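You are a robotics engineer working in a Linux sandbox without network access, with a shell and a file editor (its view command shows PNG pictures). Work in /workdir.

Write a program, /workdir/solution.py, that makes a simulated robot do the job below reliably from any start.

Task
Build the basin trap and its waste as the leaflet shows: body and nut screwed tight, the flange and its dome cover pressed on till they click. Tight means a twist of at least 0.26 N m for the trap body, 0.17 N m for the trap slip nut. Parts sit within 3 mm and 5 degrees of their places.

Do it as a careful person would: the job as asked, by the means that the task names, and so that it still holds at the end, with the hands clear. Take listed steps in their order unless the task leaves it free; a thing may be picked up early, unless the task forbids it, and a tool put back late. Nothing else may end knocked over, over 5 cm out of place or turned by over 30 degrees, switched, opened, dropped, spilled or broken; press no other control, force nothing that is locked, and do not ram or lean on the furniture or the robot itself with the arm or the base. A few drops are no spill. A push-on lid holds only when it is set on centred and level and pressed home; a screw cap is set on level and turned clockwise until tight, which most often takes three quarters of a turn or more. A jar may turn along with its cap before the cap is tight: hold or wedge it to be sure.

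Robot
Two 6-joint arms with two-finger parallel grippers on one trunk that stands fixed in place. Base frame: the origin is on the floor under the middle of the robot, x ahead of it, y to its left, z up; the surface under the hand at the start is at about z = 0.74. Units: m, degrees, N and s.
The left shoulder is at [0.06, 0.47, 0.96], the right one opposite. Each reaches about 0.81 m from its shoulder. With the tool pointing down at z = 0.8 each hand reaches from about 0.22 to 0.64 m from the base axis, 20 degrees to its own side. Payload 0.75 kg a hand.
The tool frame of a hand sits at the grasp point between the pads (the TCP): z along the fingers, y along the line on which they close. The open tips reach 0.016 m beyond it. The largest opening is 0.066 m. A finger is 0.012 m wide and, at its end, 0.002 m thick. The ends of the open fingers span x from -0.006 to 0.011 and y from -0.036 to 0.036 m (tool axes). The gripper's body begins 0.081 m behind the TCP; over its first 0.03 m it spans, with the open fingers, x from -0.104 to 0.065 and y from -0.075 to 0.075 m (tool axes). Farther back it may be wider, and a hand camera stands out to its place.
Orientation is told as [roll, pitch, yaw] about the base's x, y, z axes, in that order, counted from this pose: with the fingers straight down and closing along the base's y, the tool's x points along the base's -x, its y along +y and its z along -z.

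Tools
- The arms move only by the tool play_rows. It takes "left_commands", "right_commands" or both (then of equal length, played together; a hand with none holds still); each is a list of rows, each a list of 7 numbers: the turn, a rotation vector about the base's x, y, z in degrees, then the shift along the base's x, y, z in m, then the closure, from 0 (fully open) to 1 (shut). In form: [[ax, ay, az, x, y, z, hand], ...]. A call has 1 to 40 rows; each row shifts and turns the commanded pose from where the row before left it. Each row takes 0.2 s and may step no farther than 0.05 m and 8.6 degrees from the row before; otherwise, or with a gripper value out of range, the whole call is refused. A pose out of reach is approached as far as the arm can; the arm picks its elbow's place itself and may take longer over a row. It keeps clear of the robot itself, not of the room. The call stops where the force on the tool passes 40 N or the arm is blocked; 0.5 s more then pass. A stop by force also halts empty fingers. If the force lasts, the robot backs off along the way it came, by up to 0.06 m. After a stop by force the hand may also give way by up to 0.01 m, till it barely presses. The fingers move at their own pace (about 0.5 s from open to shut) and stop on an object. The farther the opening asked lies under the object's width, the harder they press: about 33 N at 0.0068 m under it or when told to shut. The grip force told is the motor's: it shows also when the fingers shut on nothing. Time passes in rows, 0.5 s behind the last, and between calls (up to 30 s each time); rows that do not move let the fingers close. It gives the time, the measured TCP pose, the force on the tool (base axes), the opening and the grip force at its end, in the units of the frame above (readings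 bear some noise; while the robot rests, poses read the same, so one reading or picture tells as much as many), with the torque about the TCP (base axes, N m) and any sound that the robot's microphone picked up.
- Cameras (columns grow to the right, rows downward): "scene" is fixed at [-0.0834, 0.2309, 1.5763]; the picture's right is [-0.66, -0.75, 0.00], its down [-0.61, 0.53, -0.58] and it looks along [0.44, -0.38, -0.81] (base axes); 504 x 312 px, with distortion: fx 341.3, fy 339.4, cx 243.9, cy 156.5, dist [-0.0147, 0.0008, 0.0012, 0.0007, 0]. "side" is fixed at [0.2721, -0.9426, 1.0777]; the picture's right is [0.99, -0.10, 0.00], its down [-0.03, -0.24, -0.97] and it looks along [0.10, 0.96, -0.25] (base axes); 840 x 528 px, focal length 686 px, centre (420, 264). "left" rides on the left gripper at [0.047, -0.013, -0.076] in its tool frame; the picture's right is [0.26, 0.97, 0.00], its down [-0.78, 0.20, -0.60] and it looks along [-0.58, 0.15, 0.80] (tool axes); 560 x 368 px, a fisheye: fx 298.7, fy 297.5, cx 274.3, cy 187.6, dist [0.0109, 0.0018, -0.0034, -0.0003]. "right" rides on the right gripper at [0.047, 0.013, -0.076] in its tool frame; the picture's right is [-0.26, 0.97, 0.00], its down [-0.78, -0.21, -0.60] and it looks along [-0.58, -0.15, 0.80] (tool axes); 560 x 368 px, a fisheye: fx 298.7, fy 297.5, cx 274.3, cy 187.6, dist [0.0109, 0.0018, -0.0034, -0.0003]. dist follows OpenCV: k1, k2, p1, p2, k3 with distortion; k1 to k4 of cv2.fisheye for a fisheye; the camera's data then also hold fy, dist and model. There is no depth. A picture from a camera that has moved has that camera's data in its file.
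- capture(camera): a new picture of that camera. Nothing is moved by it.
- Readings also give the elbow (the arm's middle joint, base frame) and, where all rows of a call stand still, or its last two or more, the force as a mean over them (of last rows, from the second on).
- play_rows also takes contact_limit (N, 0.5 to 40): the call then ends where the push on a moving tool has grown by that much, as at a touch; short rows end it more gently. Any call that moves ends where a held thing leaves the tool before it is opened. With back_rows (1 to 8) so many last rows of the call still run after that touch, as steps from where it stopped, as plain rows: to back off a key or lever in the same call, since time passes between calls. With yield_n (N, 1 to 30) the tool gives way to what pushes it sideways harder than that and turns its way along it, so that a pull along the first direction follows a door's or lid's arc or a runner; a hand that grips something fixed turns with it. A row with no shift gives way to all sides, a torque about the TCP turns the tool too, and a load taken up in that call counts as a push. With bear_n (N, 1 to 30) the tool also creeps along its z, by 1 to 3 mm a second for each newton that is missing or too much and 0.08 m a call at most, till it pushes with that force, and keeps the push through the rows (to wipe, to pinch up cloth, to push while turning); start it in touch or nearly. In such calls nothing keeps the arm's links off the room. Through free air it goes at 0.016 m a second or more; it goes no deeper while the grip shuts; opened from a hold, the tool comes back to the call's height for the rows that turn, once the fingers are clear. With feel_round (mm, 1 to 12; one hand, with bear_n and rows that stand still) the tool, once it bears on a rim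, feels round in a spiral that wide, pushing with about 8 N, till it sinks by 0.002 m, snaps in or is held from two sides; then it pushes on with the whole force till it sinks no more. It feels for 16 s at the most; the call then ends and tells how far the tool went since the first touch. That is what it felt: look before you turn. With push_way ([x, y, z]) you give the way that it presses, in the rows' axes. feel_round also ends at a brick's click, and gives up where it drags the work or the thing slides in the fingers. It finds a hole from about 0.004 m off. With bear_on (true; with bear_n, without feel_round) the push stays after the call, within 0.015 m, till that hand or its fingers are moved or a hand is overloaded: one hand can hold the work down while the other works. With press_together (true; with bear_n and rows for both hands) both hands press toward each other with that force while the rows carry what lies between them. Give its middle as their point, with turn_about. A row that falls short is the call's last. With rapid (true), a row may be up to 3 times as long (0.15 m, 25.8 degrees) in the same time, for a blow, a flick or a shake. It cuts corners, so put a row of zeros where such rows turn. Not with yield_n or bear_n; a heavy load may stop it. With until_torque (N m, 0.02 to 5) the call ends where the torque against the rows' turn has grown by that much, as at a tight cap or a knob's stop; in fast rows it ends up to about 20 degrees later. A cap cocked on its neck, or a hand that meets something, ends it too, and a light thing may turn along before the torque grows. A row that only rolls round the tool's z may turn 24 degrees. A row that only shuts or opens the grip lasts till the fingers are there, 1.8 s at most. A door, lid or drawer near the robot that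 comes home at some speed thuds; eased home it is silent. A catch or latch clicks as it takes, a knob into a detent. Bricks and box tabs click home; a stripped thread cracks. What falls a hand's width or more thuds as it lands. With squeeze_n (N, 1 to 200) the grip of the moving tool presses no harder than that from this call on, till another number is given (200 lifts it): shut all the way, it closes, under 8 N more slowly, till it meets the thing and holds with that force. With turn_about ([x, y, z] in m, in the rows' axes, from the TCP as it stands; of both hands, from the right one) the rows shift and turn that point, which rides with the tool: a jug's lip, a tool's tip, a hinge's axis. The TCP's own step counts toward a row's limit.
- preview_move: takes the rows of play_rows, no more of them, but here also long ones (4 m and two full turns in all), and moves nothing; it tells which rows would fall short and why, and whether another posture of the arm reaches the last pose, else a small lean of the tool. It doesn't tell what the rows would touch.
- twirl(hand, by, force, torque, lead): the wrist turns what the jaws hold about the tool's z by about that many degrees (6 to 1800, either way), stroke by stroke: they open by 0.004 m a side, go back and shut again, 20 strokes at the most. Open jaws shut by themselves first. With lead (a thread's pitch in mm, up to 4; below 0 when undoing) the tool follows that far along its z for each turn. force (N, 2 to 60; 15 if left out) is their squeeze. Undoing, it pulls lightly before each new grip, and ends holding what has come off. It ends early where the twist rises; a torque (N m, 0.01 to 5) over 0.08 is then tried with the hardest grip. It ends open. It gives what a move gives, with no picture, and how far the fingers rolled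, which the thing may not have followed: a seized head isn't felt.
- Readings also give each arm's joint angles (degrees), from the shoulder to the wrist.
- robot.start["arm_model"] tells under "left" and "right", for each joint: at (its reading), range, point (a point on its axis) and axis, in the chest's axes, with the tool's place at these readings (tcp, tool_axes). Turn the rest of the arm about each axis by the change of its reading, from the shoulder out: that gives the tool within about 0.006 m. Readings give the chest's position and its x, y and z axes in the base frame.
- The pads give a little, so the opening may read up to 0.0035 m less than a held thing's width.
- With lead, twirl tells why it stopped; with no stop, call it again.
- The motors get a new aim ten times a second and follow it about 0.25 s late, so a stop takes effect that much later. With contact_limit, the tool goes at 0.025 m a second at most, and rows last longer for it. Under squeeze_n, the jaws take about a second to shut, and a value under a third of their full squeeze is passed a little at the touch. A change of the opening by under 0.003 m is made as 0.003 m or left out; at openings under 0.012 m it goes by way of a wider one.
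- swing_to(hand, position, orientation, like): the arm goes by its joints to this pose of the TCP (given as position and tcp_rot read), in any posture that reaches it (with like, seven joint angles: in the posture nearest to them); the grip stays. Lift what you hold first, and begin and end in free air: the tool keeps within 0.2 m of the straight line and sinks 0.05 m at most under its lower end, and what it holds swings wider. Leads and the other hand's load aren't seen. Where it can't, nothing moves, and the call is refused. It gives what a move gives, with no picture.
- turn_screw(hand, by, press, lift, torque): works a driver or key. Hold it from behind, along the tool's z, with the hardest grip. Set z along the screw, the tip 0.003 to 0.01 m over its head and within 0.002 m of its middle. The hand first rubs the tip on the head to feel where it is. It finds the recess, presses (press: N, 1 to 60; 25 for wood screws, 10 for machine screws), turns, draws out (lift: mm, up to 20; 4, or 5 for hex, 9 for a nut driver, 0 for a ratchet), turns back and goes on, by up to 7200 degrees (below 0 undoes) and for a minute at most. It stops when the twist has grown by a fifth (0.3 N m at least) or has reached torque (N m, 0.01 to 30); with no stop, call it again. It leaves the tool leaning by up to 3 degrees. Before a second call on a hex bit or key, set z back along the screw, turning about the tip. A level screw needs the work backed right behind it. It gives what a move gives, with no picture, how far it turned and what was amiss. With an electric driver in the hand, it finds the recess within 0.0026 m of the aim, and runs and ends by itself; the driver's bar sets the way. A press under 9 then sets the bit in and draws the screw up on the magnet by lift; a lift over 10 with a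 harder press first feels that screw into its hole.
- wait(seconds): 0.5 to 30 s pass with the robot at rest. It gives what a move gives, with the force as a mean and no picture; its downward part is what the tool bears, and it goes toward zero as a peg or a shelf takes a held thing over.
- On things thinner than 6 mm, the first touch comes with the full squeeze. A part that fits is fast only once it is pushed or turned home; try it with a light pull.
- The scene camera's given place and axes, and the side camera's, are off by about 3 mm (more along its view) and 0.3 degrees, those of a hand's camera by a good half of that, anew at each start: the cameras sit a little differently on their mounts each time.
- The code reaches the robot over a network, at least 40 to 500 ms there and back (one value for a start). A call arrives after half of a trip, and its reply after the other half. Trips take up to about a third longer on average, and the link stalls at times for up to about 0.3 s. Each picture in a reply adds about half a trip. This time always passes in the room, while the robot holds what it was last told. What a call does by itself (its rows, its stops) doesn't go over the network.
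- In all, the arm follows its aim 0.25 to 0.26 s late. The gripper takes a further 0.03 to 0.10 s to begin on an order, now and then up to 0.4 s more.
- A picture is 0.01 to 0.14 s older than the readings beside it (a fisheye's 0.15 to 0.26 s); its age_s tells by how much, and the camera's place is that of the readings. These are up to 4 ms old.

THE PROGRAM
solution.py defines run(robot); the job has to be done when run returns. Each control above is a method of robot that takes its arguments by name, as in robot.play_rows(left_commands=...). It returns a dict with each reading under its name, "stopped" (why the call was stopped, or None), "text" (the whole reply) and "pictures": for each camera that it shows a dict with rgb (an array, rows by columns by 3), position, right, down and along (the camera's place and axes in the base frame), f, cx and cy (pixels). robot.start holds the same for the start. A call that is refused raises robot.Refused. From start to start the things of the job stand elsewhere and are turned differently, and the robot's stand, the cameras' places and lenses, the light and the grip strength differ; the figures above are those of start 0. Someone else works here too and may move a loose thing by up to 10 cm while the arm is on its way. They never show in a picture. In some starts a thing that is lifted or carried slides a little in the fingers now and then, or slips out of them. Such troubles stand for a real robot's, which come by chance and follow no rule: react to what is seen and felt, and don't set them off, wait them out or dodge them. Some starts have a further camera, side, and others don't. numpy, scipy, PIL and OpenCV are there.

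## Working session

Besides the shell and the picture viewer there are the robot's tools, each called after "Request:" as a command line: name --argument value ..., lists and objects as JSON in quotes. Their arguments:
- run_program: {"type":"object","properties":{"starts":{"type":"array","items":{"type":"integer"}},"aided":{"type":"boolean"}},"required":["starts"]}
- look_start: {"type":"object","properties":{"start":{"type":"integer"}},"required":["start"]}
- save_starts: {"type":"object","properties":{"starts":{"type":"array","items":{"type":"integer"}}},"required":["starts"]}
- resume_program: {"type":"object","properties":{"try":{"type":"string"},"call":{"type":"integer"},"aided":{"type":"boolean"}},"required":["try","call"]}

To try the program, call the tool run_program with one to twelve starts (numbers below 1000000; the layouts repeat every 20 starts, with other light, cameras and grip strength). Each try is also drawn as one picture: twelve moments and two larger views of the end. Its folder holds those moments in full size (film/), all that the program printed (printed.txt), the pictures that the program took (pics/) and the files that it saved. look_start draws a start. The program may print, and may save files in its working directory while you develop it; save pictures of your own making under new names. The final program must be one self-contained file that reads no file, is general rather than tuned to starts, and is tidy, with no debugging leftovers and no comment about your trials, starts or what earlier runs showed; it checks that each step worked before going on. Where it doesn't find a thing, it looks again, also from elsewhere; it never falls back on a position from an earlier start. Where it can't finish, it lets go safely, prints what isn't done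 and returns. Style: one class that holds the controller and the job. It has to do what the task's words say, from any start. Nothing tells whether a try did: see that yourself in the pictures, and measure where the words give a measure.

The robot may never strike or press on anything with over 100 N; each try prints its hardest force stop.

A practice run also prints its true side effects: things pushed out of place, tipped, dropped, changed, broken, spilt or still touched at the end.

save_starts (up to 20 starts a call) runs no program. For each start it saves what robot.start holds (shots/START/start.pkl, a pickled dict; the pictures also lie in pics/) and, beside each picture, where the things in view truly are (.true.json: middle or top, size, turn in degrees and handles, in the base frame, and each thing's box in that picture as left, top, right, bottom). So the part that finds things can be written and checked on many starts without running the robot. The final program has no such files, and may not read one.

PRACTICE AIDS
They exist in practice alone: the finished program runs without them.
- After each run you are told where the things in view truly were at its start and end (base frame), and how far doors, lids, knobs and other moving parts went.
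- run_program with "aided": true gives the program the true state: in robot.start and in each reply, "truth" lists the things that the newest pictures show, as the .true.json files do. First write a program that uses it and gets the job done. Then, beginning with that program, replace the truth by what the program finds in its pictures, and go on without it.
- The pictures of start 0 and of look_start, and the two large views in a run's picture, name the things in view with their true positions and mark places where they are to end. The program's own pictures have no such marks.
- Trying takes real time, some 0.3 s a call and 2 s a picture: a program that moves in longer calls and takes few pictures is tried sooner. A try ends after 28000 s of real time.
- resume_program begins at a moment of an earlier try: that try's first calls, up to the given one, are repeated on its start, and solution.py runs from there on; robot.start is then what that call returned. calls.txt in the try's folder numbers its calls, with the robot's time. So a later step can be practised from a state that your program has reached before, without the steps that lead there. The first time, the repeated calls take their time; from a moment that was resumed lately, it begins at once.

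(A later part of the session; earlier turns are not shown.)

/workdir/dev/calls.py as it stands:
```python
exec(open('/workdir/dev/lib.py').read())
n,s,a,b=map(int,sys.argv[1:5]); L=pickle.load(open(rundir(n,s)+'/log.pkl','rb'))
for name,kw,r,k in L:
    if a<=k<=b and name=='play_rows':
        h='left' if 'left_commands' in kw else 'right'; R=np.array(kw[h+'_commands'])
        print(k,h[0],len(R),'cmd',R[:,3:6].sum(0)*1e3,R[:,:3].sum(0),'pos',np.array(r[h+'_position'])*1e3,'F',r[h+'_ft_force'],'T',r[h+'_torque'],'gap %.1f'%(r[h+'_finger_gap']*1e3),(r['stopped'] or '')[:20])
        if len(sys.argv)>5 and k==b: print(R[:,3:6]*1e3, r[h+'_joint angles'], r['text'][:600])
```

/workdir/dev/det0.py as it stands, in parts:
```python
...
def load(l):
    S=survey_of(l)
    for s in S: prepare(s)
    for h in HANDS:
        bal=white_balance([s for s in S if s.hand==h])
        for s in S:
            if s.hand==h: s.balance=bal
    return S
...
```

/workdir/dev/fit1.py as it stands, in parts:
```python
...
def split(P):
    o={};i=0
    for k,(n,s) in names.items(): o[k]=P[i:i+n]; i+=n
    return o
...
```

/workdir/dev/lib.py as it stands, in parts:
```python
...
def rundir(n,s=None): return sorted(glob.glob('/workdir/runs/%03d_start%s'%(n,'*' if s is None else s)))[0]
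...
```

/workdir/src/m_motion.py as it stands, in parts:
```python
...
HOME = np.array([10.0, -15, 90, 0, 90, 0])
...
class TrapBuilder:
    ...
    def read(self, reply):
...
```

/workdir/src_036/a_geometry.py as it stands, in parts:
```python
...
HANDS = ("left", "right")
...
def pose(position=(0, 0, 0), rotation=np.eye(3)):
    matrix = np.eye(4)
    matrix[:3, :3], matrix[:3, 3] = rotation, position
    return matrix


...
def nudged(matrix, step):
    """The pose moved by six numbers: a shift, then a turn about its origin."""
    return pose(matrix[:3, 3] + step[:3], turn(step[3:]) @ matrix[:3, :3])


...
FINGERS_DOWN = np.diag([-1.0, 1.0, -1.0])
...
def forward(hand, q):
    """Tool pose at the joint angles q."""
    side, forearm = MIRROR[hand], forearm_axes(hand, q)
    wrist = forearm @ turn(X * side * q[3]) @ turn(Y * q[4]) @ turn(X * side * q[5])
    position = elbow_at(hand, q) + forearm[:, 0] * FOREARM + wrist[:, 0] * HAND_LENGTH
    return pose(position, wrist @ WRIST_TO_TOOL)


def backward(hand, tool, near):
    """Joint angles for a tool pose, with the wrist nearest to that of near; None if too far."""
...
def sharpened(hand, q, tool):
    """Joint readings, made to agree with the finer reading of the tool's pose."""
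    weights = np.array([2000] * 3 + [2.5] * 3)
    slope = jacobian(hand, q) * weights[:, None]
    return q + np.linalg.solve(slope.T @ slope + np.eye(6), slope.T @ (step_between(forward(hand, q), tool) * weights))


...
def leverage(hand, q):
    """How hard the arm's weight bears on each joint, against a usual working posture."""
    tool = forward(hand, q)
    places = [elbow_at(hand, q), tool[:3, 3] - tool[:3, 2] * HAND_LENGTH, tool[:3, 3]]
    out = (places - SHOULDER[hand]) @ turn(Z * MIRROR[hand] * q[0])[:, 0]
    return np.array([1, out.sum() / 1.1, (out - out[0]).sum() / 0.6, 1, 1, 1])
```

```bash
cd /workdir && python dev/calls.py 41 49 1210 1222; python dev/calls.py 41 43 1147 1156; python dev/calls.py 41 48 626 636; grep -h "settled" runs/041*/printed.txt | python -c "
import sys,re,numpy as np
v=np.array([eval(re.search(r'settled (\[.*?\])',l).group(1)) for l in sys.stdin]); print(len(v)); print(np.percentile(np.abs(v),[50,90,97],axis=0)); print(v[np.abs(v).max(1)>1.5])"
```

```text
1210 l 21 cmd [ 151.02 -350.26 -287.92] [ -7.62 -13.37 -29.21] pos [522.5  69.  856.1] F [2.2, -3.2, -0.2] T [0.09, 0.09, 0.0] gap 66.1 
1211 l 1 cmd [0. 0. 0.] [0. 0. 0.] pos [522.4  69.  856.1] F [2.1, -2.7, -0.5] T [0.05, 0.0, -0.05] gap 66.1 
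1213 l 14 cmd [  9.02 -10.69 -37.66] [0.44 0.95 0.22] pos [529.4  57.9 817.5] F [-0.4, 0.8, 0.5] T [0.0, -0.07, 0.0] gap 66.1 
1214 l 6 cmd [-0.67  0.46 -4.04] [0.09 0.26 0.17] pos [528.4  59.  812.8] F [1.5, -0.6, 0.1] T [0.09, 0.06, -0.02] gap 66.1 
1216 l 1 cmd [0. 0. 0.] [0. 0. 0.] pos [529.4  59.8 813. ] F [0.8, -1.7, -0.9] T [-0.04, -0.01, 0.01] gap 28.0 
1217 l 10 cmd [ 10.93  -9.8  -23.66] [ 0.12 -0.14 -0.07] pos [539.4  50.7 790.3] F [-0.9, 1.4, 0.0] T [0.07, 0.08, 0.02] gap 28.0 
1218 l 5 cmd [-0.25 -0.01 -1.96] [0.   0.13 0.04] pos [539.5  49.3 787.3] F [-0.9, 0.9, -0.4] T [-0.03, -0.1, 0.06] gap 28.0 
1219 l 5 cmd [-0.08 -0.02  0.64] [-0.04 -0.03 -0.02] pos [539.4  49.  787.4] F [3.8, -4.5, -0.6] T [0.08, 0.06, -0.04] gap 28.0 
1220 l 5 cmd [-0.04  0.05  0.38] [ 0.01 -0.01 -0.02] pos [537.2  51.5 783.7] F [-0.4, -0.2, -0.7] T [0.13, 0.08, -0.04] gap 28.0 
1221 l 1 cmd [0. 0. 0.] [0. 0. 0.] pos [538.   50.9 784.6] F [-0.3, -0.2, 0.6] T [-0.05, -0.02, 0.06] gap 10.9 
1222 l 3 cmd [0. 0. 0.] [0. 0. 0.] pos [538.1  50.8 784.9] F [-0.1, -0.4, 1.1] T [-0.04, -0.03, -0.03] gap 10.9 
1147 l 8 cmd [  9.27  -5.37 -28.69] [-0.07 -0.05  0.03] pos [533.   78.5 795. ] F [-2.7, 2.3, -0.2] T [-0.14, -0.1, -0.05] gap 65.5 
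1148 l 8 cmd [-0.24 -0.44  3.05] [-0.19 -0.21 -0.05] pos [530.4  78.2 792.9] F [-3.2, 3.4, -0.5] T [-0.06, -0.14, -0.02] gap 65.5 
1150 l 1 cmd [0. 0. 0.] [0. 0. 0.] pos [530.4  77.9 793.4] F [-0.2, -1.0, -1.8] T [0.01, -0.04, -0.04] gap 27.6 
1151 l 7 cmd [  7.12  -6.25 -19.88] [-0.28 -0.18 -0.12] pos [539.9  70.8 778.8] F [-0.8, 0.3, -0.9] T [-0.09, -0.05, 0.04] gap 27.6 
1152 l 6 cmd [ 0.46 -0.05  2.94] [-0.21 -0.18 -0.  ] pos [539.   73.8 774.6] F [4.9, -4.3, -0.1] T [0.07, 0.15, -0.01] gap 27.6 
1153 l 7 cmd [ 0.46 -0.65  3.22] [-0.19 -0.2   0.  ] pos [540.2  70.7 782.8] F [-0.1, 1.4, -0.6] T [-0.11, -0.04, -0.02] gap 27.6 
1154 l 5 cmd [ 0.24 -0.21  1.82] [-0.11 -0.12 -0.  ] pos [540.   70.6 783. ] F [1.2, -0.6, -0.6] T [0.04, 0.01, -0.02] gap 27.6 
1155 l 1 cmd [0. 0. 0.] [0. 0. 0.] pos [540.4  70.6 782.8] F [4.3, -6.1, 1.7] T [0.09, 0.21, 0.0] gap 10.7 
1156 l 3 cmd [0. 0. 0.] [0. 0. 0.] pos [540.4  70.6 782.9] F [4.2, -4.9, 0.0] T [0.08, 0.13, -0.03] gap 10.7 
626 l 27 cmd [ 76.24 360.05 233.74] [27.47 21.59 61.01] pos [ 377.1  413.6 1152. ] F [1.8, 0.4, 2.0] T [0.05, 0.09, 0.01] gap 66.1 
627 r 1 cmd [0. 0. 0.] [0. 0. 0.] pos [ 381.8 -414.9 1139.6] F [0.4, 0.1, 1.5] T [-0.01, 0.06, 0.0] gap 52.8 
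628 r 40 cmd [-60.73 314.17 -10.4 ] [-24.04   7.02 175.35] pos [ 322.4  -99.7 1129. ] F [-3.6, -6.1, -4.6] T [0.01, 0.0, 0.04] gap 52.8 
629 r 20 cmd [ -19.45   95.31 -267.07] [-2.27  1.38 33.26] pos [300.1  -7.9 856.7] F [0.2, -1.0, 2.9] T [-0.16, 0.02, -0.07] gap 53.2 
631 r 8 cmd [ 2.8  -0.01  0.36] [ 0.85 -0.4   0.01] pos [305.5  -6.7 856.8] F [2.8, 5.0, 7.3] T [-0.26, -0.12, -0.02] gap 53.2 
632 r 7 cmd [-0.68 -0.32  3.01] [ 0.06 -0.03  0.18] pos [303.4  -8.8 857.2] F [-1.4, -3.5, -1.0] T [-0.05, 0.02, -0.01] gap 52.8 
633 r 7 cmd [0.04 0.67 2.44] [ 0.33 -0.16 -0.08] pos [303.2  -6.7 857.7] F [1.6, 2.2, 0.4] T [-0.07, 0.04, -0.02] gap 52.8 
634 r 7 cmd [ 0.43 -0.11  2.36] [ 0.1  -0.19  0.03] pos [303.2  -6.7 860. ] F [2.6, 4.2, 1.0] T [-0.14, 0.07, 0.01] gap 52.8 
635 r 1 cmd [0. 0. 0.] [0. 0. 0.] pos [302.5  -7.7 859.8] F [0.3, 1.3, 0.2] T [-0.09, 0.1, -0.01] gap 50.8 
636 r 3 cmd [0. 0. 0.] [0. 0. 0.] pos [302.5  -7.7 859.8] F [0.1, 0.8, 0.2] T [-0.09, 0.1, 0.02] gap 50.8 
183
[[0.3   0.3   0.6  ]
 [1.1   1.    1.7  ]
 [1.354 1.654 3.   ]]
[[ -0.5   1.6  -0.8]
 [  0.    1.1   3. ]
 [ -1.2  -0.2  -4.4]
 [ -0.3  -0.7  -2.4]
 [  0.2   0.5  -2.3]
 [ -0.2   0.6  -2.8]
 [  0.    1.7  -1.7]
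 [  1.2  -1.9   1. ]
 [ -1.6  -0.6 -10.8]
 [ -0.4  -0.6  -1.9]
 [  0.6   1.    1.6]
 [  0.8  -1.9   1.4]
 [ -1.3   1.1  -1.6]
 [ -1.8   1.9  -3. ]
 [  0.8  -0.7   2.1]
 [ -1.6   2.1  -4.4]
 [ -0.9   0.9  -1.8]
 [ -0.7   0.6  -2.5]
 [  1.9   0.3   1.5]
 [ -0.9   0.4  -2.5]
 [ -1.2  -1.6  -4.2]
 [ -0.8  -1.   -9.4]
 [ -0.2  -2.1  -0.8]
 [  0.8   0.3   1.6]
 [ -0.7   0.6  -1.8]
 [  0.7  -0.9   2. ]
 [ -0.2   0.7  -1.7]
 [ -0.3  -0.8  -2.2]]
```

```bash
cd /workdir && for f in runs/036*/printed.txt runs/038*/printed.txt runs/041*/printed.txt; do echo "$f" | cut -c6-16; awk '/=== STEP/{st=$NF} (st=="washer"||st=="ring") && /sight:/{last=$0; n++} (st=="washer"||st=="ring") && /inspect/{if(last!=""){sub(/base tilt.*/,"",last); print "  " st, n, last}; x=$0; sub(/stack moved.*\|/,"",x); print "      " x; last=""; n=0}' $f | cut -c1-170; done
```

```text
036_start42
  washer 3 [737 1620s] sight: off axis [1.0, 0.1] z 168.6 tilt [-0.9  0.1] 
      [744 1629s] inspect washer at [-79.4, -5.9, 173.5] tilt 7.2 (0.129, True)  true mid [-80.0, -7.0, 165.0] tilt 15 z [155.0, 174.0]
      [776 1707s] inspect washer at [-80.4, -6.6, 122.4] tilt 0.5 (0.212, True)  true mid [-80.0, -7.0, 125.0] tilt 0 z [122.0, 129.0]
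  ring 3 [808 1772s] sight: off axis [-0.1, 0.0] z 158.9 tilt [ 0.1 -0.3] 
      [815 1780s] inspect ring at [-80.3, -7.0, 129.2] tilt 0.1 (0.188, True)  true mid [-80.0, -7.0, 130.0] tilt 0 z [129.0, 132.0]
036_start44
  washer 3 [423 960s] sight: off axis [-0.2, 0.6] z 169.1 tilt [-1.7 -2. ] 
      [432 975s] inspect washer at [-115.5, -111.0, 122.6] tilt 2.0 (0.213, True)  true mid [-115.0, -113.0, 125.0] tilt 0 z [122.0, 129.0]
  ring 3 [470 1059s] sight: off axis [-1.1, 0.2] z 157.0 tilt [ 3.  -3.2] 
      [479 1075s] inspect ring at [-116.1, -111.5, 129.7] tilt 2.1 (0.165, True)  true mid [-115.0, -112.0, 130.0] tilt 0 z [129.0, 132.0]
036_start45
036_start49
  washer 3 [946 2240s] sight: off axis [-0.1, 1.1] z 167.3 tilt [-0.3 -0.5] 
      [955 2254s] inspect washer at [-108.5, 58.7, 122.8] tilt 2.1 (0.21, True)  true mid [-109.0, 58.0, 125.0] tilt 0 z [122.0, 129.0]
  ring 3 [994 2329s] sight: off axis [1.0, -0.5] z 157.0 tilt [ 0.1 -1.6] 
      [1001 2336s] inspect ring at [-107.3, 61.2, 129.8] tilt 0.4 (0.181, True)  true mid [-108.0, 60.0, 130.0] tilt 0 z [129.0, 132.0]
036_start54
  washer 3 [796 1834s] sight: off axis [-1.0, 0.5] z 168.5 tilt [2.5 1.3] 
      [805 1850s] inspect washer at [-120.6, -16.8, 122.3] tilt 0.2 (0.166, True)  true mid [-121.0, -17.0, 125.0] tilt 0 z [122.0, 129.0]
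  ring 3 [850 1948s] sight: off axis [-0.8, 1.2] z 162.5 tilt [-4.1  8.4] 
      [857 1959s] inspect ring at [-120.3, -16.6, 129.7] tilt 2.0 (0.154, True)  true mid [-121.0, -17.0, 130.0] tilt 0 z [129.0, 132.0]
036_start60
  washer 3 [442 912s] sight: off axis [-0.8, 0.5] z 166.8 tilt [1.9 2.9] 
      [449 921s] inspect washer at [-113.7, 56.5, 122.7] tilt 0.9 (0.194, True)  true mid [-114.0, 56.0, 125.0] tilt 0 z [122.0, 129.0]
  ring 3 [493 1003s] sight: off axis [0.5, 0.2] z 159.6 tilt [1.9 1.1] 
      [500 1012s] inspect ring at [-113.6, 56.2, 129.4] tilt 1.2 (0.203, True)  true mid [-114.0, 56.0, 130.0] tilt 0 z [129.0, 132.0]
038_start45
  washer 3 [598 1311s] sight: off axis [1.8, -0.2] z 166.5 tilt [-5.5  0.9] 
      [605 1319s] inspect washer at [-109.7, -82.5, 123.2] tilt 3.5 (0.19, True)  true mid [-110.0, -82.0, 125.0] tilt 0 z [122.0, 129.0]
  ring 3 [645 1402s] sight: off axis [-0.6, 0.2] z 160.8 tilt [ 0.2 -1.2] 
      [652 1412s] inspect ring at [-110.5, -82.2, 129.6] tilt 0.2 (0.178, True)  true mid [-111.0, -82.0, 130.0] tilt 0 z [129.0, 132.0]
041_start43
  washer 3 [683 1515s] sight: off axis [-1.8, 0.2] z 168.9 tilt [-0.4  2.3] 
      [690 1526s] inspect washer at [-110.9, 19.4, 121.9] tilt 1.0 (0.211, True)  true mid [-110.0, 19.0, 126.0] tilt 0 z [122.0, 129.0]
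  ring 3 [735 1625s] sight: off axis [0.3, -0.4] z 158.1 tilt [-0.7  2. ] 
      [742 1636s] inspect ring at [-110.7, 19.6, 129.8] tilt 1.6 (0.202, True)  true mid [-111.0, 19.0, 131.0] tilt 0 z [129.0, 132.0]
041_start46
  washer 3 [548 1101s] sight: off axis [-0.1, -1.1] z 166.4 tilt [ 0.6 -0.9] 
      [555 1110s] inspect washer at [-106.0, 77.7, 122.5] tilt 2.0 (0.208, True)  true mid [-105.0, 77.0, 125.0] tilt 0 z [122.0, 129.0]
  ring 3 [587 1181s] sight: off axis [-0.6, 0.6] z 159.7 tilt [-3.9 -0.4] 
      [596 1197s] inspect ring at [-107.2, 77.2, 128.9] tilt 0.7 (0.165, True)  true mid [-106.0, 77.0, 130.0] tilt 0 z [129.0, 132.0]
041_start48
  washer 3 [910 1640s] sight: off axis [-0.5, 0.8] z 166.3 tilt [ 1.2 -0.8] 
      [917 1649s] inspect washer at [-93.6, 30.3, 161.9] tilt 5.4 (0.225, True)  true mid [-94.0, 30.0, 166.0] tilt 7 z [159.0, 172.0]
      [950 1724s] inspect washer at [-93.9, 29.4, 122.2] tilt 0.4 (0.226, True)  true mid [-94.0, 30.0, 125.0] tilt 0 z [122.0, 129.0]
  ring 3 [986 1797s] sight: off axis [-0.3, -0.7] z 160.6 tilt [ 1.1 -0.9] 
      [995 1814s] inspect ring at [-93.9, 30.9, 129.2] tilt 0.8 (0.179, True)  true mid [-94.0, 31.0, 130.0] tilt 0 z [129.0, 132.0]
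041_start49
  washer 3 [749 1269s] sight: off axis [0.1, 0.4] z 168.3 tilt [-0.4 -0.3] 
      [758 1285s] inspect washer at [-103.5, 53.0, 122.7] tilt 2.0 (0.18, True)  true mid [-104.0, 52.0, 125.0] tilt 0 z [122.0, 129.0]
  ring 3 [793 1355s] sight: off axis [-0.3, 0.5] z 159.8 tilt [-0.8  1.2] 
      [800 1363s] inspect ring at [-104.4, 53.4, 129.0] tilt 0.1 (0.185, True)  true mid [-104.0, 53.0, 130.0] tilt 0 z [129.0, 132.0]
041_start52
  washer 5 [597 1075s] sight: off axis [0.1, 0.1] z 169.6 tilt [0.6 0.2] 
      [604 1083s] inspect washer at [-116.1, 68.1, 122.4] tilt 1.5 (0.181, True)  true mid [-116.0, 67.0, 125.0] tilt 0 z [122.0, 129.0]
  ring 3 [637 1156s] sight: off axis [-0.4, 0.4] z 162.5 tilt [-0.9  4.4] 
      [644 1165s] inspect ring at [-115.4, 68.2, 129.8] tilt 1.7 (0.145, True)  true mid [-115.0, 68.0, 130.0] tilt 0 z [129.0, 132.0]
041_start55
  washer 7 [946 1772s] sight: off axis [1.0, -0.0] z 169.7 tilt [ 0.2 -1.5] 
      [953 1781s] inspect washer at [-106.4, 62.7, 168.4] tilt 5.6 (0.127, True)  true mid [-107.0, 61.0, 168.0] tilt 17 z [157.0, 180.0]
      [980 1849s] inspect washer at [-106.9, 61.5, 127.5] tilt 3.5 (0.081, False)  true mid [-107.0, -30.0, 3.0] tilt 0 z [0.0, 7.0]
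      [980 1849s] SETBACK the washer is not on the stack ['work', 'carry_on', 'build_in', 'build_in', 'seat', 'inspect', 'inspect']
  washer 3 [1058 2064s] sight: off axis [1.0, -0.2] z 169.1 tilt [-1.7  0. ] 
      [1065 2073s] inspect washer at [-107.1, 61.9, 122.1] tilt 0.2 (0.211, True)  true mid [-107.0, 62.0, 125.0] tilt 0 z [122.0, 129.0]
  ring 3 [1099 2144s] sight: off axis [0.6, -1.2] z 159.8 tilt [-1.4  2.9] 
      [1106 2153s] inspect ring at [-106.9, 62.8, 129.3] tilt 0.3 (0.153, True)  true mid [-107.0, 62.0, 130.0] tilt 0 z [129.0, 132.0]
041_start61
  washer 3 [508 1149s] sight: off axis [-0.5, -0.9] z 167.9 tilt [-0.5  0.1] 
      [515 1161s] inspect washer at [-114.6, 12.8, 122.3] tilt 0.1 (0.227, True)  true mid [-115.0, 12.0, 125.0] tilt 0 z [122.0, 129.0]
  ring 3 [553 1258s] sight: off axis [-0.9, 0.1] z 159.9 tilt [-0.8  0.1] 
      [560 1270s] inspect ring at [-114.9, 13.1, 128.7] tilt 0.5 (0.195, True)  true mid [-115.0, 13.0, 130.0] tilt 0 z [129.0, 132.0]
041_start64
  washer 3 [620 1164s] sight: off axis [0.7, 1.0] z 168.2 tilt [-0.4 -2.1] 
      [627 1173s] inspect washer at [-103.1, -111.9, 122.4] tilt 0.6 (0.206, True)  true mid [-103.0, -113.0, 125.0] tilt 0 z [122.0, 129.0]
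  ring 3 [664 1249s] sight: off axis [-0.6, 0.1] z 159.3 tilt [-2.8  1.1] 
      [671 1257s] inspect ring at [-104.1, -112.2, 129.4] tilt 0.9 (0.111, True)  true mid [-104.0, -113.0, 130.0] tilt 0 z [129.0, 132.0]
```

```bash
cd /workdir && cat > dev/aims.py <<'EOF'
"""python dev/aims.py RUN START hand from to: aim - q per call"""
exec(open('/workdir/dev/lib.py').read())
def aims(n,s,h):
    L=pickle.load(open(rundir(n,s)+'/log.pkl','rb')); T=None
    def rot(e): return Rotation.from_euler('xyz',e,degrees=True).as_matrix()@FINGERS_DOWN
    last=None
    for name,kw,r,k in L:
        if name not in('swing_to','play_rows'): continue
        q=sharpened(h,np.delete(r[h+'_joint angles'],2),pose(r[h+'_position'],rot(r[h+'_tcp_rot'])))
        if name=='swing_to' and kw['hand']==h: T=pose(kw['position'],rot(kw['orientation']))
        elif h+'_commands' in kw and T is not None:
            for row in kw[h+'_commands']: T=nudged(T,np.r_[row[3:6],row[:3]])
        else: continue
        if r['stopped']: T=forward(h,q)
        a=backward(h,T,q)
        if a is not None: yield k,name,kw,r,q,a,(q-last if last is not None else 0*q)
        last=q
if __name__=='__main__':
    n,s,h,a,b=int(sys.argv[1]),int(sys.argv[2]),sys.argv[3],int(sys.argv[4]),int(sys.argv[5])
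    for k,name,kw,r,q,aim,dq in aims(n,s,h):
        if a<=k<=b: print(k,name[:4],'q',q.round(1),'dq',dq.round(1),'aim-q',(aim-q).round(2),'lev',leverage(h,q)[1:3],(r['stopped'] or '')[:20])
EOF
python dev/aims.py 41 48 right 560 660 | cut -c1-220; python dev/aims.py 41 49 left 1206 1226 | cut -c1-220;  python dev/aims.py 41 43 left 1143 1158 | cut -c1-220
```

```text
563 play q [  42.7   55.5   81.7   81.1   81.  -135. ] dq [-0.  -0.3 -0.1  0.1 -0.1  0.2] aim-q [ 0.16 -1.68  0.01  0.28  0.05  0.04] lev [1.14 0.68] 
564 play q [  42.7   55.5   81.7   81.1   81.  -135. ] dq [ 0.  0. -0.  0. -0. -0.] aim-q [ 0.15 -1.69  0.02  0.28  0.06  0.05] lev [1.14 0.68] 
565 play q [  37.1   54.4   82.1   76.9   84.9 -134.6] dq [-5.6 -1.   0.4 -4.2  3.9  0.3] aim-q [-0.06 -1.8  -0.12  0.16  0.29  0.08] lev [1.12 0.65] 
566 play q [ 10.  -15.6  90.3  -0.   90.2   0.1] dq [-27.1 -70.1   8.2 -76.9   5.3 134.7] aim-q [ 0.09 -0.16 -0.36  0.22 -0.09 -0.03] lev [0.51 1.05] 
577 play q [ 96.8  33.7  87.9 -65.6  77.  118.3] dq [ 86.8  49.4  -2.3 -65.6 -13.3 118.2] aim-q [-0.07 -0.33  0.28 -0.54 -0.2   0.18] lev [1.05 0.85] 
578 play q [ 96.3  36.9  88.6 -66.8  75.1 121.6] dq [-0.5  3.2  0.7 -1.2 -1.9  3.3] aim-q [-0.06 -1.72  0.36 -0.36 -0.35  0.19] lev [1.06 0.81] 
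585 play q [ 96.3  36.9  88.7 -66.8  75.2 122. ] dq [-0.  -0.1  0.1  0.   0.   0.3] aim-q [-0.04 -1.13  0.38 -0.3  -0.45 -0.2 ] lev [1.06 0.81] 
586 play q [ 96.3  36.8  88.8 -66.9  75.1 122. ] dq [ 0.  -0.   0.1 -0.  -0.1  0. ] aim-q [-0.05 -1.1   0.29 -0.25 -0.39 -0.21] lev [1.06 0.81] 
587 play q [100.4  35.6  88.  -64.2  79.4 120.8] dq [ 4.1 -1.2 -0.8  2.7  4.3 -1.2] aim-q [ 0.02 -1.5  -0.15 -0.41 -0.19  0.28] lev [1.05 0.81] 
588 play q [100.4  35.6  88.  -64.2  79.4 120.8] dq [ 0.  -0.   0.1 -0.  -0.1  0. ] aim-q [ 0.02 -1.46 -0.22 -0.37 -0.12  0.25] lev [1.05 0.81] 
589 play q [  9.9 -15.2  91.   -0.6  89.7   0.1] dq [ -90.5  -50.8    2.9   63.6   10.3 -120.7] aim-q [ 0.1  -0.44 -0.84  0.26  0.03  0.14] lev [0.52 1.05] 
601 play q [ 65.5  -3.8 128.4 -13.4  43.5  34.1] dq [ 55.6  11.4  37.4 -12.8 -46.2  34. ] aim-q [ 0.02 -1.27 -0.35  0.35  0.22 -0.22] lev [0.6 0.9] 
603 play q [ 28.   17.7  97.4  11.7  57.3 -63.2] dq [-37.4  21.5 -31.   25.1  13.7 -97.3] aim-q [ 0.25 -1.32 -0.78 -0.08  0.61  0.31] lev [0.92 0.95] 
605 play q [ 37.1   8.4 111.1 -20.3  55.4  73.8] dq [  9.1  -9.3  13.7 -32.   -1.8 137. ] aim-q [ 0.   -1.05 -0.25  0.17 -0.07  0.21] lev [0.78 0.91] 
607 play q [ -3.5 -15.7 139.2  14.7  51.6 -77.3] dq [ -40.7  -24.1   28.1   35.    -3.8 -151.1] aim-q [ 0.14 -0.35 -0.45 -0.12  0.56  0.6 ] lev [0.41 0.87] 
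609 play q [ 60.4  -3.7 128.  -20.1  62.6 115.2] dq [ 63.9  12.1 -11.2 -34.7  11.  192.6] aim-q [ 0.39 -1.19 -0.22 -0.2  -0.01  0.64] lev [0.55 0.8 ] 
611 play q [ 10.7 -15.9  90.5  -0.5  89.7   0.8] dq [ -49.7  -12.3  -37.5   19.5   27.1 -114.4] aim-q [-0.28 -0.19 -0.77  0.34  0.32 -0.18] lev [0.51 1.05] 
612 play q [ 24.8 -13.3 130.1 -18.2  70.1 116.9] dq [ 14.1   2.6  39.7 -17.7 -19.6 116.1] aim-q [ 0.19 -1.31  0.02 -0.09 -0.19  0.23] lev [0.44 0.86] 
614 play q [-39.3 -46.6 151.7  10.9  67.2 -63.2] dq [ -64.   -33.3   21.6   29.2   -2.9 -180.2] aim-q [-0.29  0.42 -0.32  0.26  0.39 -0.17] lev [0.07 1.01] 
616 play q [  9.9 -12.   90.4  -0.   90.4  -0.4] dq [ 49.1  34.6 -61.3 -11.   23.2  62.9] aim-q [-0.11 -0.74 -0.77  0.26 -0.03  0.2 ] lev [0.56 1.04] 
620 play q [ 64.7  11.9 108.8  -5.1  33.7   4.2] dq [ 54.8  23.9  18.3  -5.1 -56.7   4.6] aim-q [ 0.08 -1.36 -0.43  0.22  0.08 -0.1 ] lev [0.88 1.  ] 
622 play q [  9.7 -13.5  90.1   0.1  89.9  -0.6] dq [-55.  -25.4 -18.7   5.2  56.2  -4.9] aim-q [ 0.35 -0.37 -0.57  0.17  0.15  0.59] lev [0.54 1.05] 
627 play q [  9.7 -13.5  90.4   0.1  89.8  -0.6] dq [ 0.  -0.   0.3 -0.  -0.2  0. ] aim-q [ 0.33 -0.33 -0.85  0.17  0.31  0.57] lev [0.54 1.05] 
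628 play q [  55.8   25.2   40.6   -2.8  114.7 -132. ] dq [  46.1   38.8  -49.8   -2.8   25.  -131.4] aim-q [ 0.43  0.43 -2.15 -0.33  1.18  0.05] lev [0.99 0.91] 
629 play q [  63.8   41.9   65.1   -3.4   76.2 -155.4] dq [  8.   16.6  24.5  -0.6 -38.5 -23.4] aim-q [ 0.17 -1.17 -0.3  -0.05 -0.34  0.13] lev [1.18 0.94] 
631 play q [  63.4   41.5   65.7   -3.6   74.5 -155.8] dq [-0.4 -0.4  0.6 -0.2 -1.7 -0.3] aim-q [ 0.28 -1.3  -0.1   0.19  0.08  0.25] lev [1.18 0.95] 
632 play q [  63.4   41.4   65.8   -3.4   75.3 -156.2] dq [ 0.  -0.1  0.1  0.2  0.7 -0.4] aim-q [ 0.31 -1.6  -0.08 -0.04 -0.45  0.5 ] lev [1.18 0.94] 
633 play q [  63.5   41.3   66.    -3.4   74.6 -155.9] dq [ 0.1 -0.2  0.2  0.  -0.7  0.2] aim-q [ 0.24 -1.74 -0.2  -0.08  0.1   0.39] lev [1.18 0.94] 
634 play q [  63.5   40.8   66.3   -3.3   74.3 -156. ] dq [-0.  -0.4  0.3  0.1 -0.3 -0. ] aim-q [ 0.26 -1.56 -0.52 -0.26  0.44  0.41] lev [1.18 0.95] 
635 play q [  63.6   40.8   66.4   -3.4   74.5 -155.9] dq [ 0.1 -0.   0.1 -0.1  0.2  0.1] aim-q [ 0.2  -1.52 -0.64 -0.17  0.24  0.35] lev [1.17 0.95] 
636 play q [  63.6   40.8   66.5   -3.4   74.5 -155.9] dq [-0. -0.  0. -0. -0.  0.] aim-q [ 0.2  -1.51 -0.67 -0.17  0.28  0.35] lev [1.17 0.95] 
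638 play q [  63.5   40.8   66.5   -3.3   74.5 -155.9] dq [-0.  -0.   0.   0.1 -0.1 -0. ] aim-q [ 0.29 -0.82 -0.19 -0.13  0.03  0.43] lev [1.17 0.94] 
639 play q [  63.5   40.8   66.7   -3.1   74.2 -156. ] dq [-0.  -0.   0.2  0.2 -0.2 -0. ] aim-q [ 0.3  -0.8  -0.36 -0.32  0.25  0.47] lev [1.17 0.94] 
640 play q [  63.6   39.5   62.7   -2.9   80.2 -156. ] dq [ 0.1 -1.2 -4.   0.2  6.  -0. ] aim-q [ 0.2  -1.68 -0.29 -0.27  0.14  0.39] lev [1.17 0.96] 
641 play q [  63.6   39.5   62.7   -2.9   80.2 -156. ] dq [0. 0. 0. 0. 0. 0.] aim-q [ 0.2  -1.68 -0.29 -0.27  0.14  0.39] lev [1.17 0.96] 
642 play q [ 14.7 -10.5  88.2  -0.3  88.8 -12.5] dq [-48.9 -50.1  25.5   2.5   8.6 143.5] aim-q [-0.28 -1.9  -0.24  0.23  0.6   0.52] lev [0.59 1.05] 
643 play q [ 10.2 -15.1  90.4  -0.2  89.8   0.3] dq [-4.5 -4.6  2.1  0.2  1.  12.7] aim-q [ 0.06 -0.49 -0.58  0.11  0.15  0.11] lev [0.52 1.05] 
655 play q [ 43.3  -4.2 128.3   9.8  46.3 -48.1] dq [ 33.1  10.8  38.   10.  -43.5 -48.4] aim-q [ 0.08 -0.45 -1.1   0.19  0.17  0.05] lev [0.59 0.89] 
657 play q [ 32.1  14.7 103.    7.9  51.5 -43.2] dq [-11.1  18.9 -25.3  -1.9   5.2   4.9] aim-q [ 0.13 -1.33 -0.67  0.39  0.23  0.23] lev [0.88 0.95] 
659 play q [ 33.9   3.  118.1 -17.4  49.2  55. ] dq [  1.8 -11.7  15.1 -25.4  -2.3  98.2] aim-q [ 0.02 -0.97  0.01 -0.13 -0.25  0.41] lev [0.71 0.92] 
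1207 play q [ 11.5 -14.4  85.7  -1.6  93.    1.2] dq [-48.5 -51.3  40.5  -1.1  -3.6  84.8] aim-q [-1.31 -1.11  2.64  1.65 -2.09 -1.15] lev [0.52 1.04] 
1208 swin q [  9.8 -14.5  88.8  -0.2  90.8  -0.5] dq [-1.7 -0.   3.1  1.5 -2.2 -1.6] aim-q [-0.14 -1.64  0.19  0.18 -0.46 -0.13] lev [0.53 1.05] 
1210 play q [40.9 39.7 74.9  0.1 34.9  1.6] dq [ 31.1  54.1 -13.9   0.3 -55.9   2.1] aim-q [ 0.07 -1.47 -0.31 -0.19 -0.01  0.12] lev [1.24 1.08] 
1211 play q [40.9 39.6 74.9  0.1 34.9  1.6] dq [ 0. -0.  0. -0. -0.  0.] aim-q [ 0.06 -1.46 -0.33 -0.19 -0.01  0.11] lev [1.24 1.08] 
1213 play q [41.2 46.2 70.1  0.4 34.4  1.8] dq [ 0.3  6.5 -4.8  0.3 -0.5  0.2] aim-q [-0.05 -1.59 -0.11 -0.4  -0.37  0.41] lev [1.28 1.06] 
1214 play q [41.2 46.4 70.5  0.3 33.9  2.2] dq [ 0.   0.3  0.4 -0.1 -0.5  0.4] aim-q [-0.05 -1.53 -0.39 -0.27 -0.1   0.23] lev [1.28 1.05] 
1216 play q [41.2 46.4 70.5 -0.3 34.   2.4] dq [-0.   0.  -0.1 -0.6  0.   0.2] aim-q [-0.05 -1.55 -0.31  0.34 -0.14  0.  ] lev [1.28 1.05] 
1217 play q [41.2 51.5 65.2 -0.3 34.3  2.5] dq [ 0.   5.1 -5.3  0.1  0.3  0.1] aim-q [ 0.01 -1.37 -0.33 -0.01 -0.45  0.02] lev [1.32 1.05] 
1218 play q [41.3 52.  64.8 -0.2 34.1  2.5] dq [ 0.1  0.5 -0.3  0.1 -0.2  0. ] aim-q [-0.07 -1.67 -0.    0.   -0.34  0.01] lev [1.32 1.05] 
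1219 play q [41.3 51.9 65.  -0.  33.8  2.5] dq [ 0.  -0.1  0.2  0.1 -0.3 -0. ] aim-q [-0.07 -1.7  -0.11 -0.1  -0.08  0.  ] lev [1.32 1.05] 
1220 play q [41.3 51.9 65.6 -0.2 33.9  2.5] dq [-0.  -0.   0.6 -0.2  0.   0. ] aim-q [-0.07 -1.73 -0.69  0.09 -0.06 -0.03] lev [1.32 1.05] 
1221 play q [41.3 51.9 65.6 -0.3 33.6  2.5] dq [-0.  -0.  -0.  -0.  -0.2 -0. ] aim-q [-0.06 -1.71 -0.66  0.1   0.18 -0.03] lev [1.32 1.05] 
1222 play q [41.3 51.9 65.6 -0.3 33.5  2.5] dq [ 0.  -0.   0.  -0.  -0.1  0. ] aim-q [-0.06 -1.67 -0.69  0.11  0.25 -0.03] lev [1.32 1.05] 
1223 play q [41.3 49.6 65.5 -0.2 36.2  2.4] dq [ 0.  -2.2 -0.1  0.1  2.6 -0.1] aim-q [-0.06 -1.93 -0.44 -0.18 -0.03  0.18] lev [1.31 1.06] 
1226 play q [41.3 48.  64.7 -0.5 38.9  2.4] dq [-0.  -1.7 -0.8 -0.3  2.8 -0. ] aim-q [-0.06 -1.97 -0.08  0.21 -0.24  0.04] lev [1.31 1.08] 
1143 play q [  9.7 -15.8  89.4   0.   90.3  -0.5] dq [-49.9 -48.8  34.9   3.3  -3.2   1.1] aim-q [ 0.24  0.5  -2.81 -0.25  1.6   0.11] lev [0.51 1.05] 
1144 play q [41.  47.8 61.9 -4.1 53.3  2.3] dq [ 31.3  63.6 -27.5  -4.2 -37.1   2.8] aim-q [-0.05 -1.15 -2.46 -0.23  1.9  -0.1 ] lev [1.28 1.04] 
1145 play q [41.  47.8 61.9 -4.2 53.3  2.3] dq [ 0. -0. -0. -0.  0.  0.] aim-q [-0.06 -1.14 -2.46 -0.21  1.89 -0.12] lev [1.28 1.04] 
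1147 play q [40.6 52.9 58.  -4.  52.1  1.9] dq [-0.4  5.1 -3.9  0.2 -1.1 -0.4] aim-q [ 0.1  -1.55 -1.87 -0.38  1.55  0.19] lev [1.31 1.03] 
1148 play q [40.9 52.8 58.6 -4.4 51.8  2.5] dq [ 0.3 -0.1  0.6 -0.5 -0.3  0.6] aim-q [-0.15 -1.89 -2.16  0.09  1.68 -0.38] lev [1.31 1.03] 
1150 play q [40.9 52.8 58.6 -4.4 51.8  2.4] dq [-0.  -0.  -0.   0.1 -0.  -0. ] aim-q [-0.15 -1.84 -2.16 -0.    1.69 -0.34] lev [1.31 1.03] 
1151 play q [40.8 56.5 54.3 -4.3 51.6  2.3] dq [-0.1  3.7 -4.3  0.  -0.3 -0.1] aim-q [-0.1  -1.71 -1.39  0.11  1.28 -0.42] lev [1.34 1.04] 
1152 play q [40.6 56.4 55.3 -4.2 51.   2.1] dq [-0.2 -0.1  0.9  0.2 -0.6 -0.3] aim-q [ 0.07 -2.02 -2.11  0.01  1.78 -0.22] lev [1.33 1.03] 
1153 play q [40.8 55.9 54.9 -4.1 51.3  2.4] dq [ 0.1 -0.6 -0.4  0.   0.3  0.3] aim-q [-0.06 -1.73 -1.74 -0.02  1.52 -0.47] lev [1.34 1.04] 
1154 play q [40.8 55.8 54.9 -4.  51.3  2.3] dq [-0.  -0.   0.   0.1  0.  -0.1] aim-q [-0.05 -1.88 -1.73 -0.13  1.5  -0.4 ] lev [1.34 1.04] 
1155 play q [40.7 55.8 55.  -4.  51.   1.8] dq [-0.  -0.   0.1  0.  -0.2 -0.4] aim-q [-0.01 -1.87 -1.82 -0.18  1.73  0.04] lev [1.34 1.04] 
1156 play q [40.7 55.8 55.1 -4.  50.9  1.9] dq [ 0.  -0.1  0.1 -0.  -0.1  0. ] aim-q [-0.01 -1.82 -1.92 -0.15  1.83 -0.  ] lev [1.34 1.04] 
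1157 play q [40.7 54.  54.2 -3.9 54.1  1.7] dq [ 0.  -1.8 -0.9  0.1  3.2 -0.2] aim-q [-0.   -1.96 -1.61 -0.14  1.25 -0.16] lev [1.33 1.05] 
```

```bash
cd /workdir && cat > dev/drift.py <<'EOF'
exec(open('/workdir/dev/aims.py').read().split("if __name__")[0])
for s in (43,46,48,49,52,55,61,64):
    for h in HANDS:
        out=[]
        for k,name,kw,r,q,aim,dq in aims(41,s,h):
            if np.abs(q-HOME).max()<4 and np.abs(dq).max()>10: out.append((k,(aim-q)))
        d=np.array([o[1] for o in out]); med=np.median(d,0)
        print(s,h,len(d),'med',med.round(1),'off:',' '.join('%d%s'%(k,(v-med).round(1)[1:5].tolist()) for k,v in out if np.abs(v-med).max()>1.1)[:330])
EOF
python dev/drift.py
```

```text
43 left 26 med [ 0.   0.2 -1.5 -0.   0.6 -0.1] off: 68[-1.2, 3.6, 0.2, -1.4] 80[-0.7, 1.3, 0.0, -0.6] 136[-0.7, 1.4, 0.2, -1.1] 167[-0.8, 1.2, 0.1, -0.8] 201[-0.8, 1.5, 0.0, -1.0] 268[-1.2, 1.2, 0.0, -0.6] 1076[0.1, -1.2, -0.1, 0.9] 1119[0.2, -1.2, -0.1, 0.7] 1143[0.3, -1.3, -0.2, 1.0] 1188[0.5, -1.2, -0.4, 0.6] 1204[0.7, -1.8, -0.3, 1.1] 1258[0.6, -1.6, -0.6, 0.9] 1274[0.6, -1.6
43 right 26 med [ 0.  -0.4 -0.8  0.1  0.1  0.1] off: 
46 left 21 med [ 0.5 -0.9  0.9 -0.  -1.1  0.3] off: 15[0.5, -1.1, 0.2, 0.9] 39[0.7, -1.2, -0.0, 0.7] 123[0.7, -1.5, 0.1, 0.9] 149[0.8, -1.4, 0.4, 0.9]
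46 right 25 med [-0.  -0.6 -0.4 -0.   0.  -0.1] off: 
48 left 33 med [-0.  -0.4 -0.2 -0.  -0.  -0.1] off: 
48 right 30 med [ 0.1 -0.5 -0.2  0.1 -0.1  0.1] off: 1374[-0.6, 1.2, -0.1, -0.7]
49 left 21 med [ 0.2 -0.3 -1.1  0.   0.   0.2] off: 
49 right 26 med [ 0.1 -0.4 -0.5 -0.2  0.   0. ] off: 
52 left 16 med [-0.2 -0.5 -0.4  0.   0.  -0.1] off: 
52 right 17 med [ 0.6 -0.2 -0.6 -0.2  0.1  0.4] off: 210[0.3, -0.4, 0.2, 0.2] 487[0.5, -1.4, 0.0, 0.7] 540[0.6, -1.7, -0.0, 1.1] 606[0.5, -1.2, -0.3, 1.2] 646[0.4, -1.1, 0.1, 0.9]
55 left 37 med [ 0.1 -0.2 -0.6  0.   0.2  0.1] off: 205[-1.5, 0.7, -0.7, 0.0] 881[-1.4, 0.9, -0.1, -0.8] 1017[-1.1, 0.4, 0.1, -0.3]
55 right 30 med [-0.5  0.2 -1.2  0.3  0.9 -0.7] off: 79[-0.8, 1.1, -0.2, -1.0] 149[-0.9, 1.1, -0.5, -1.1] 177[-0.7, 1.2, -0.1, -1.1] 532[-0.5, 1.1, 0.1, -1.2] 1439[0.8, -1.2, 0.1, 0.5] 1590[0.7, -1.1, 0.1, 0.3]
61 left 24 med [ 0.4 -0.5 -0.6 -0.1  0.2  0.3] off: 
61 right 34 med [-0.1 -0.6 -0.1  0.  -0.4  0. ] off: 
64 left 24 med [-0.1 -0.4 -0.4 -0.1 -0.1 -0.1] off: 
64 right 21 med [ 0.1 -0.6  0.5  0.1 -0.7  0.1] off: 232[-0.5, 2.5, 0.4, -0.7]
```

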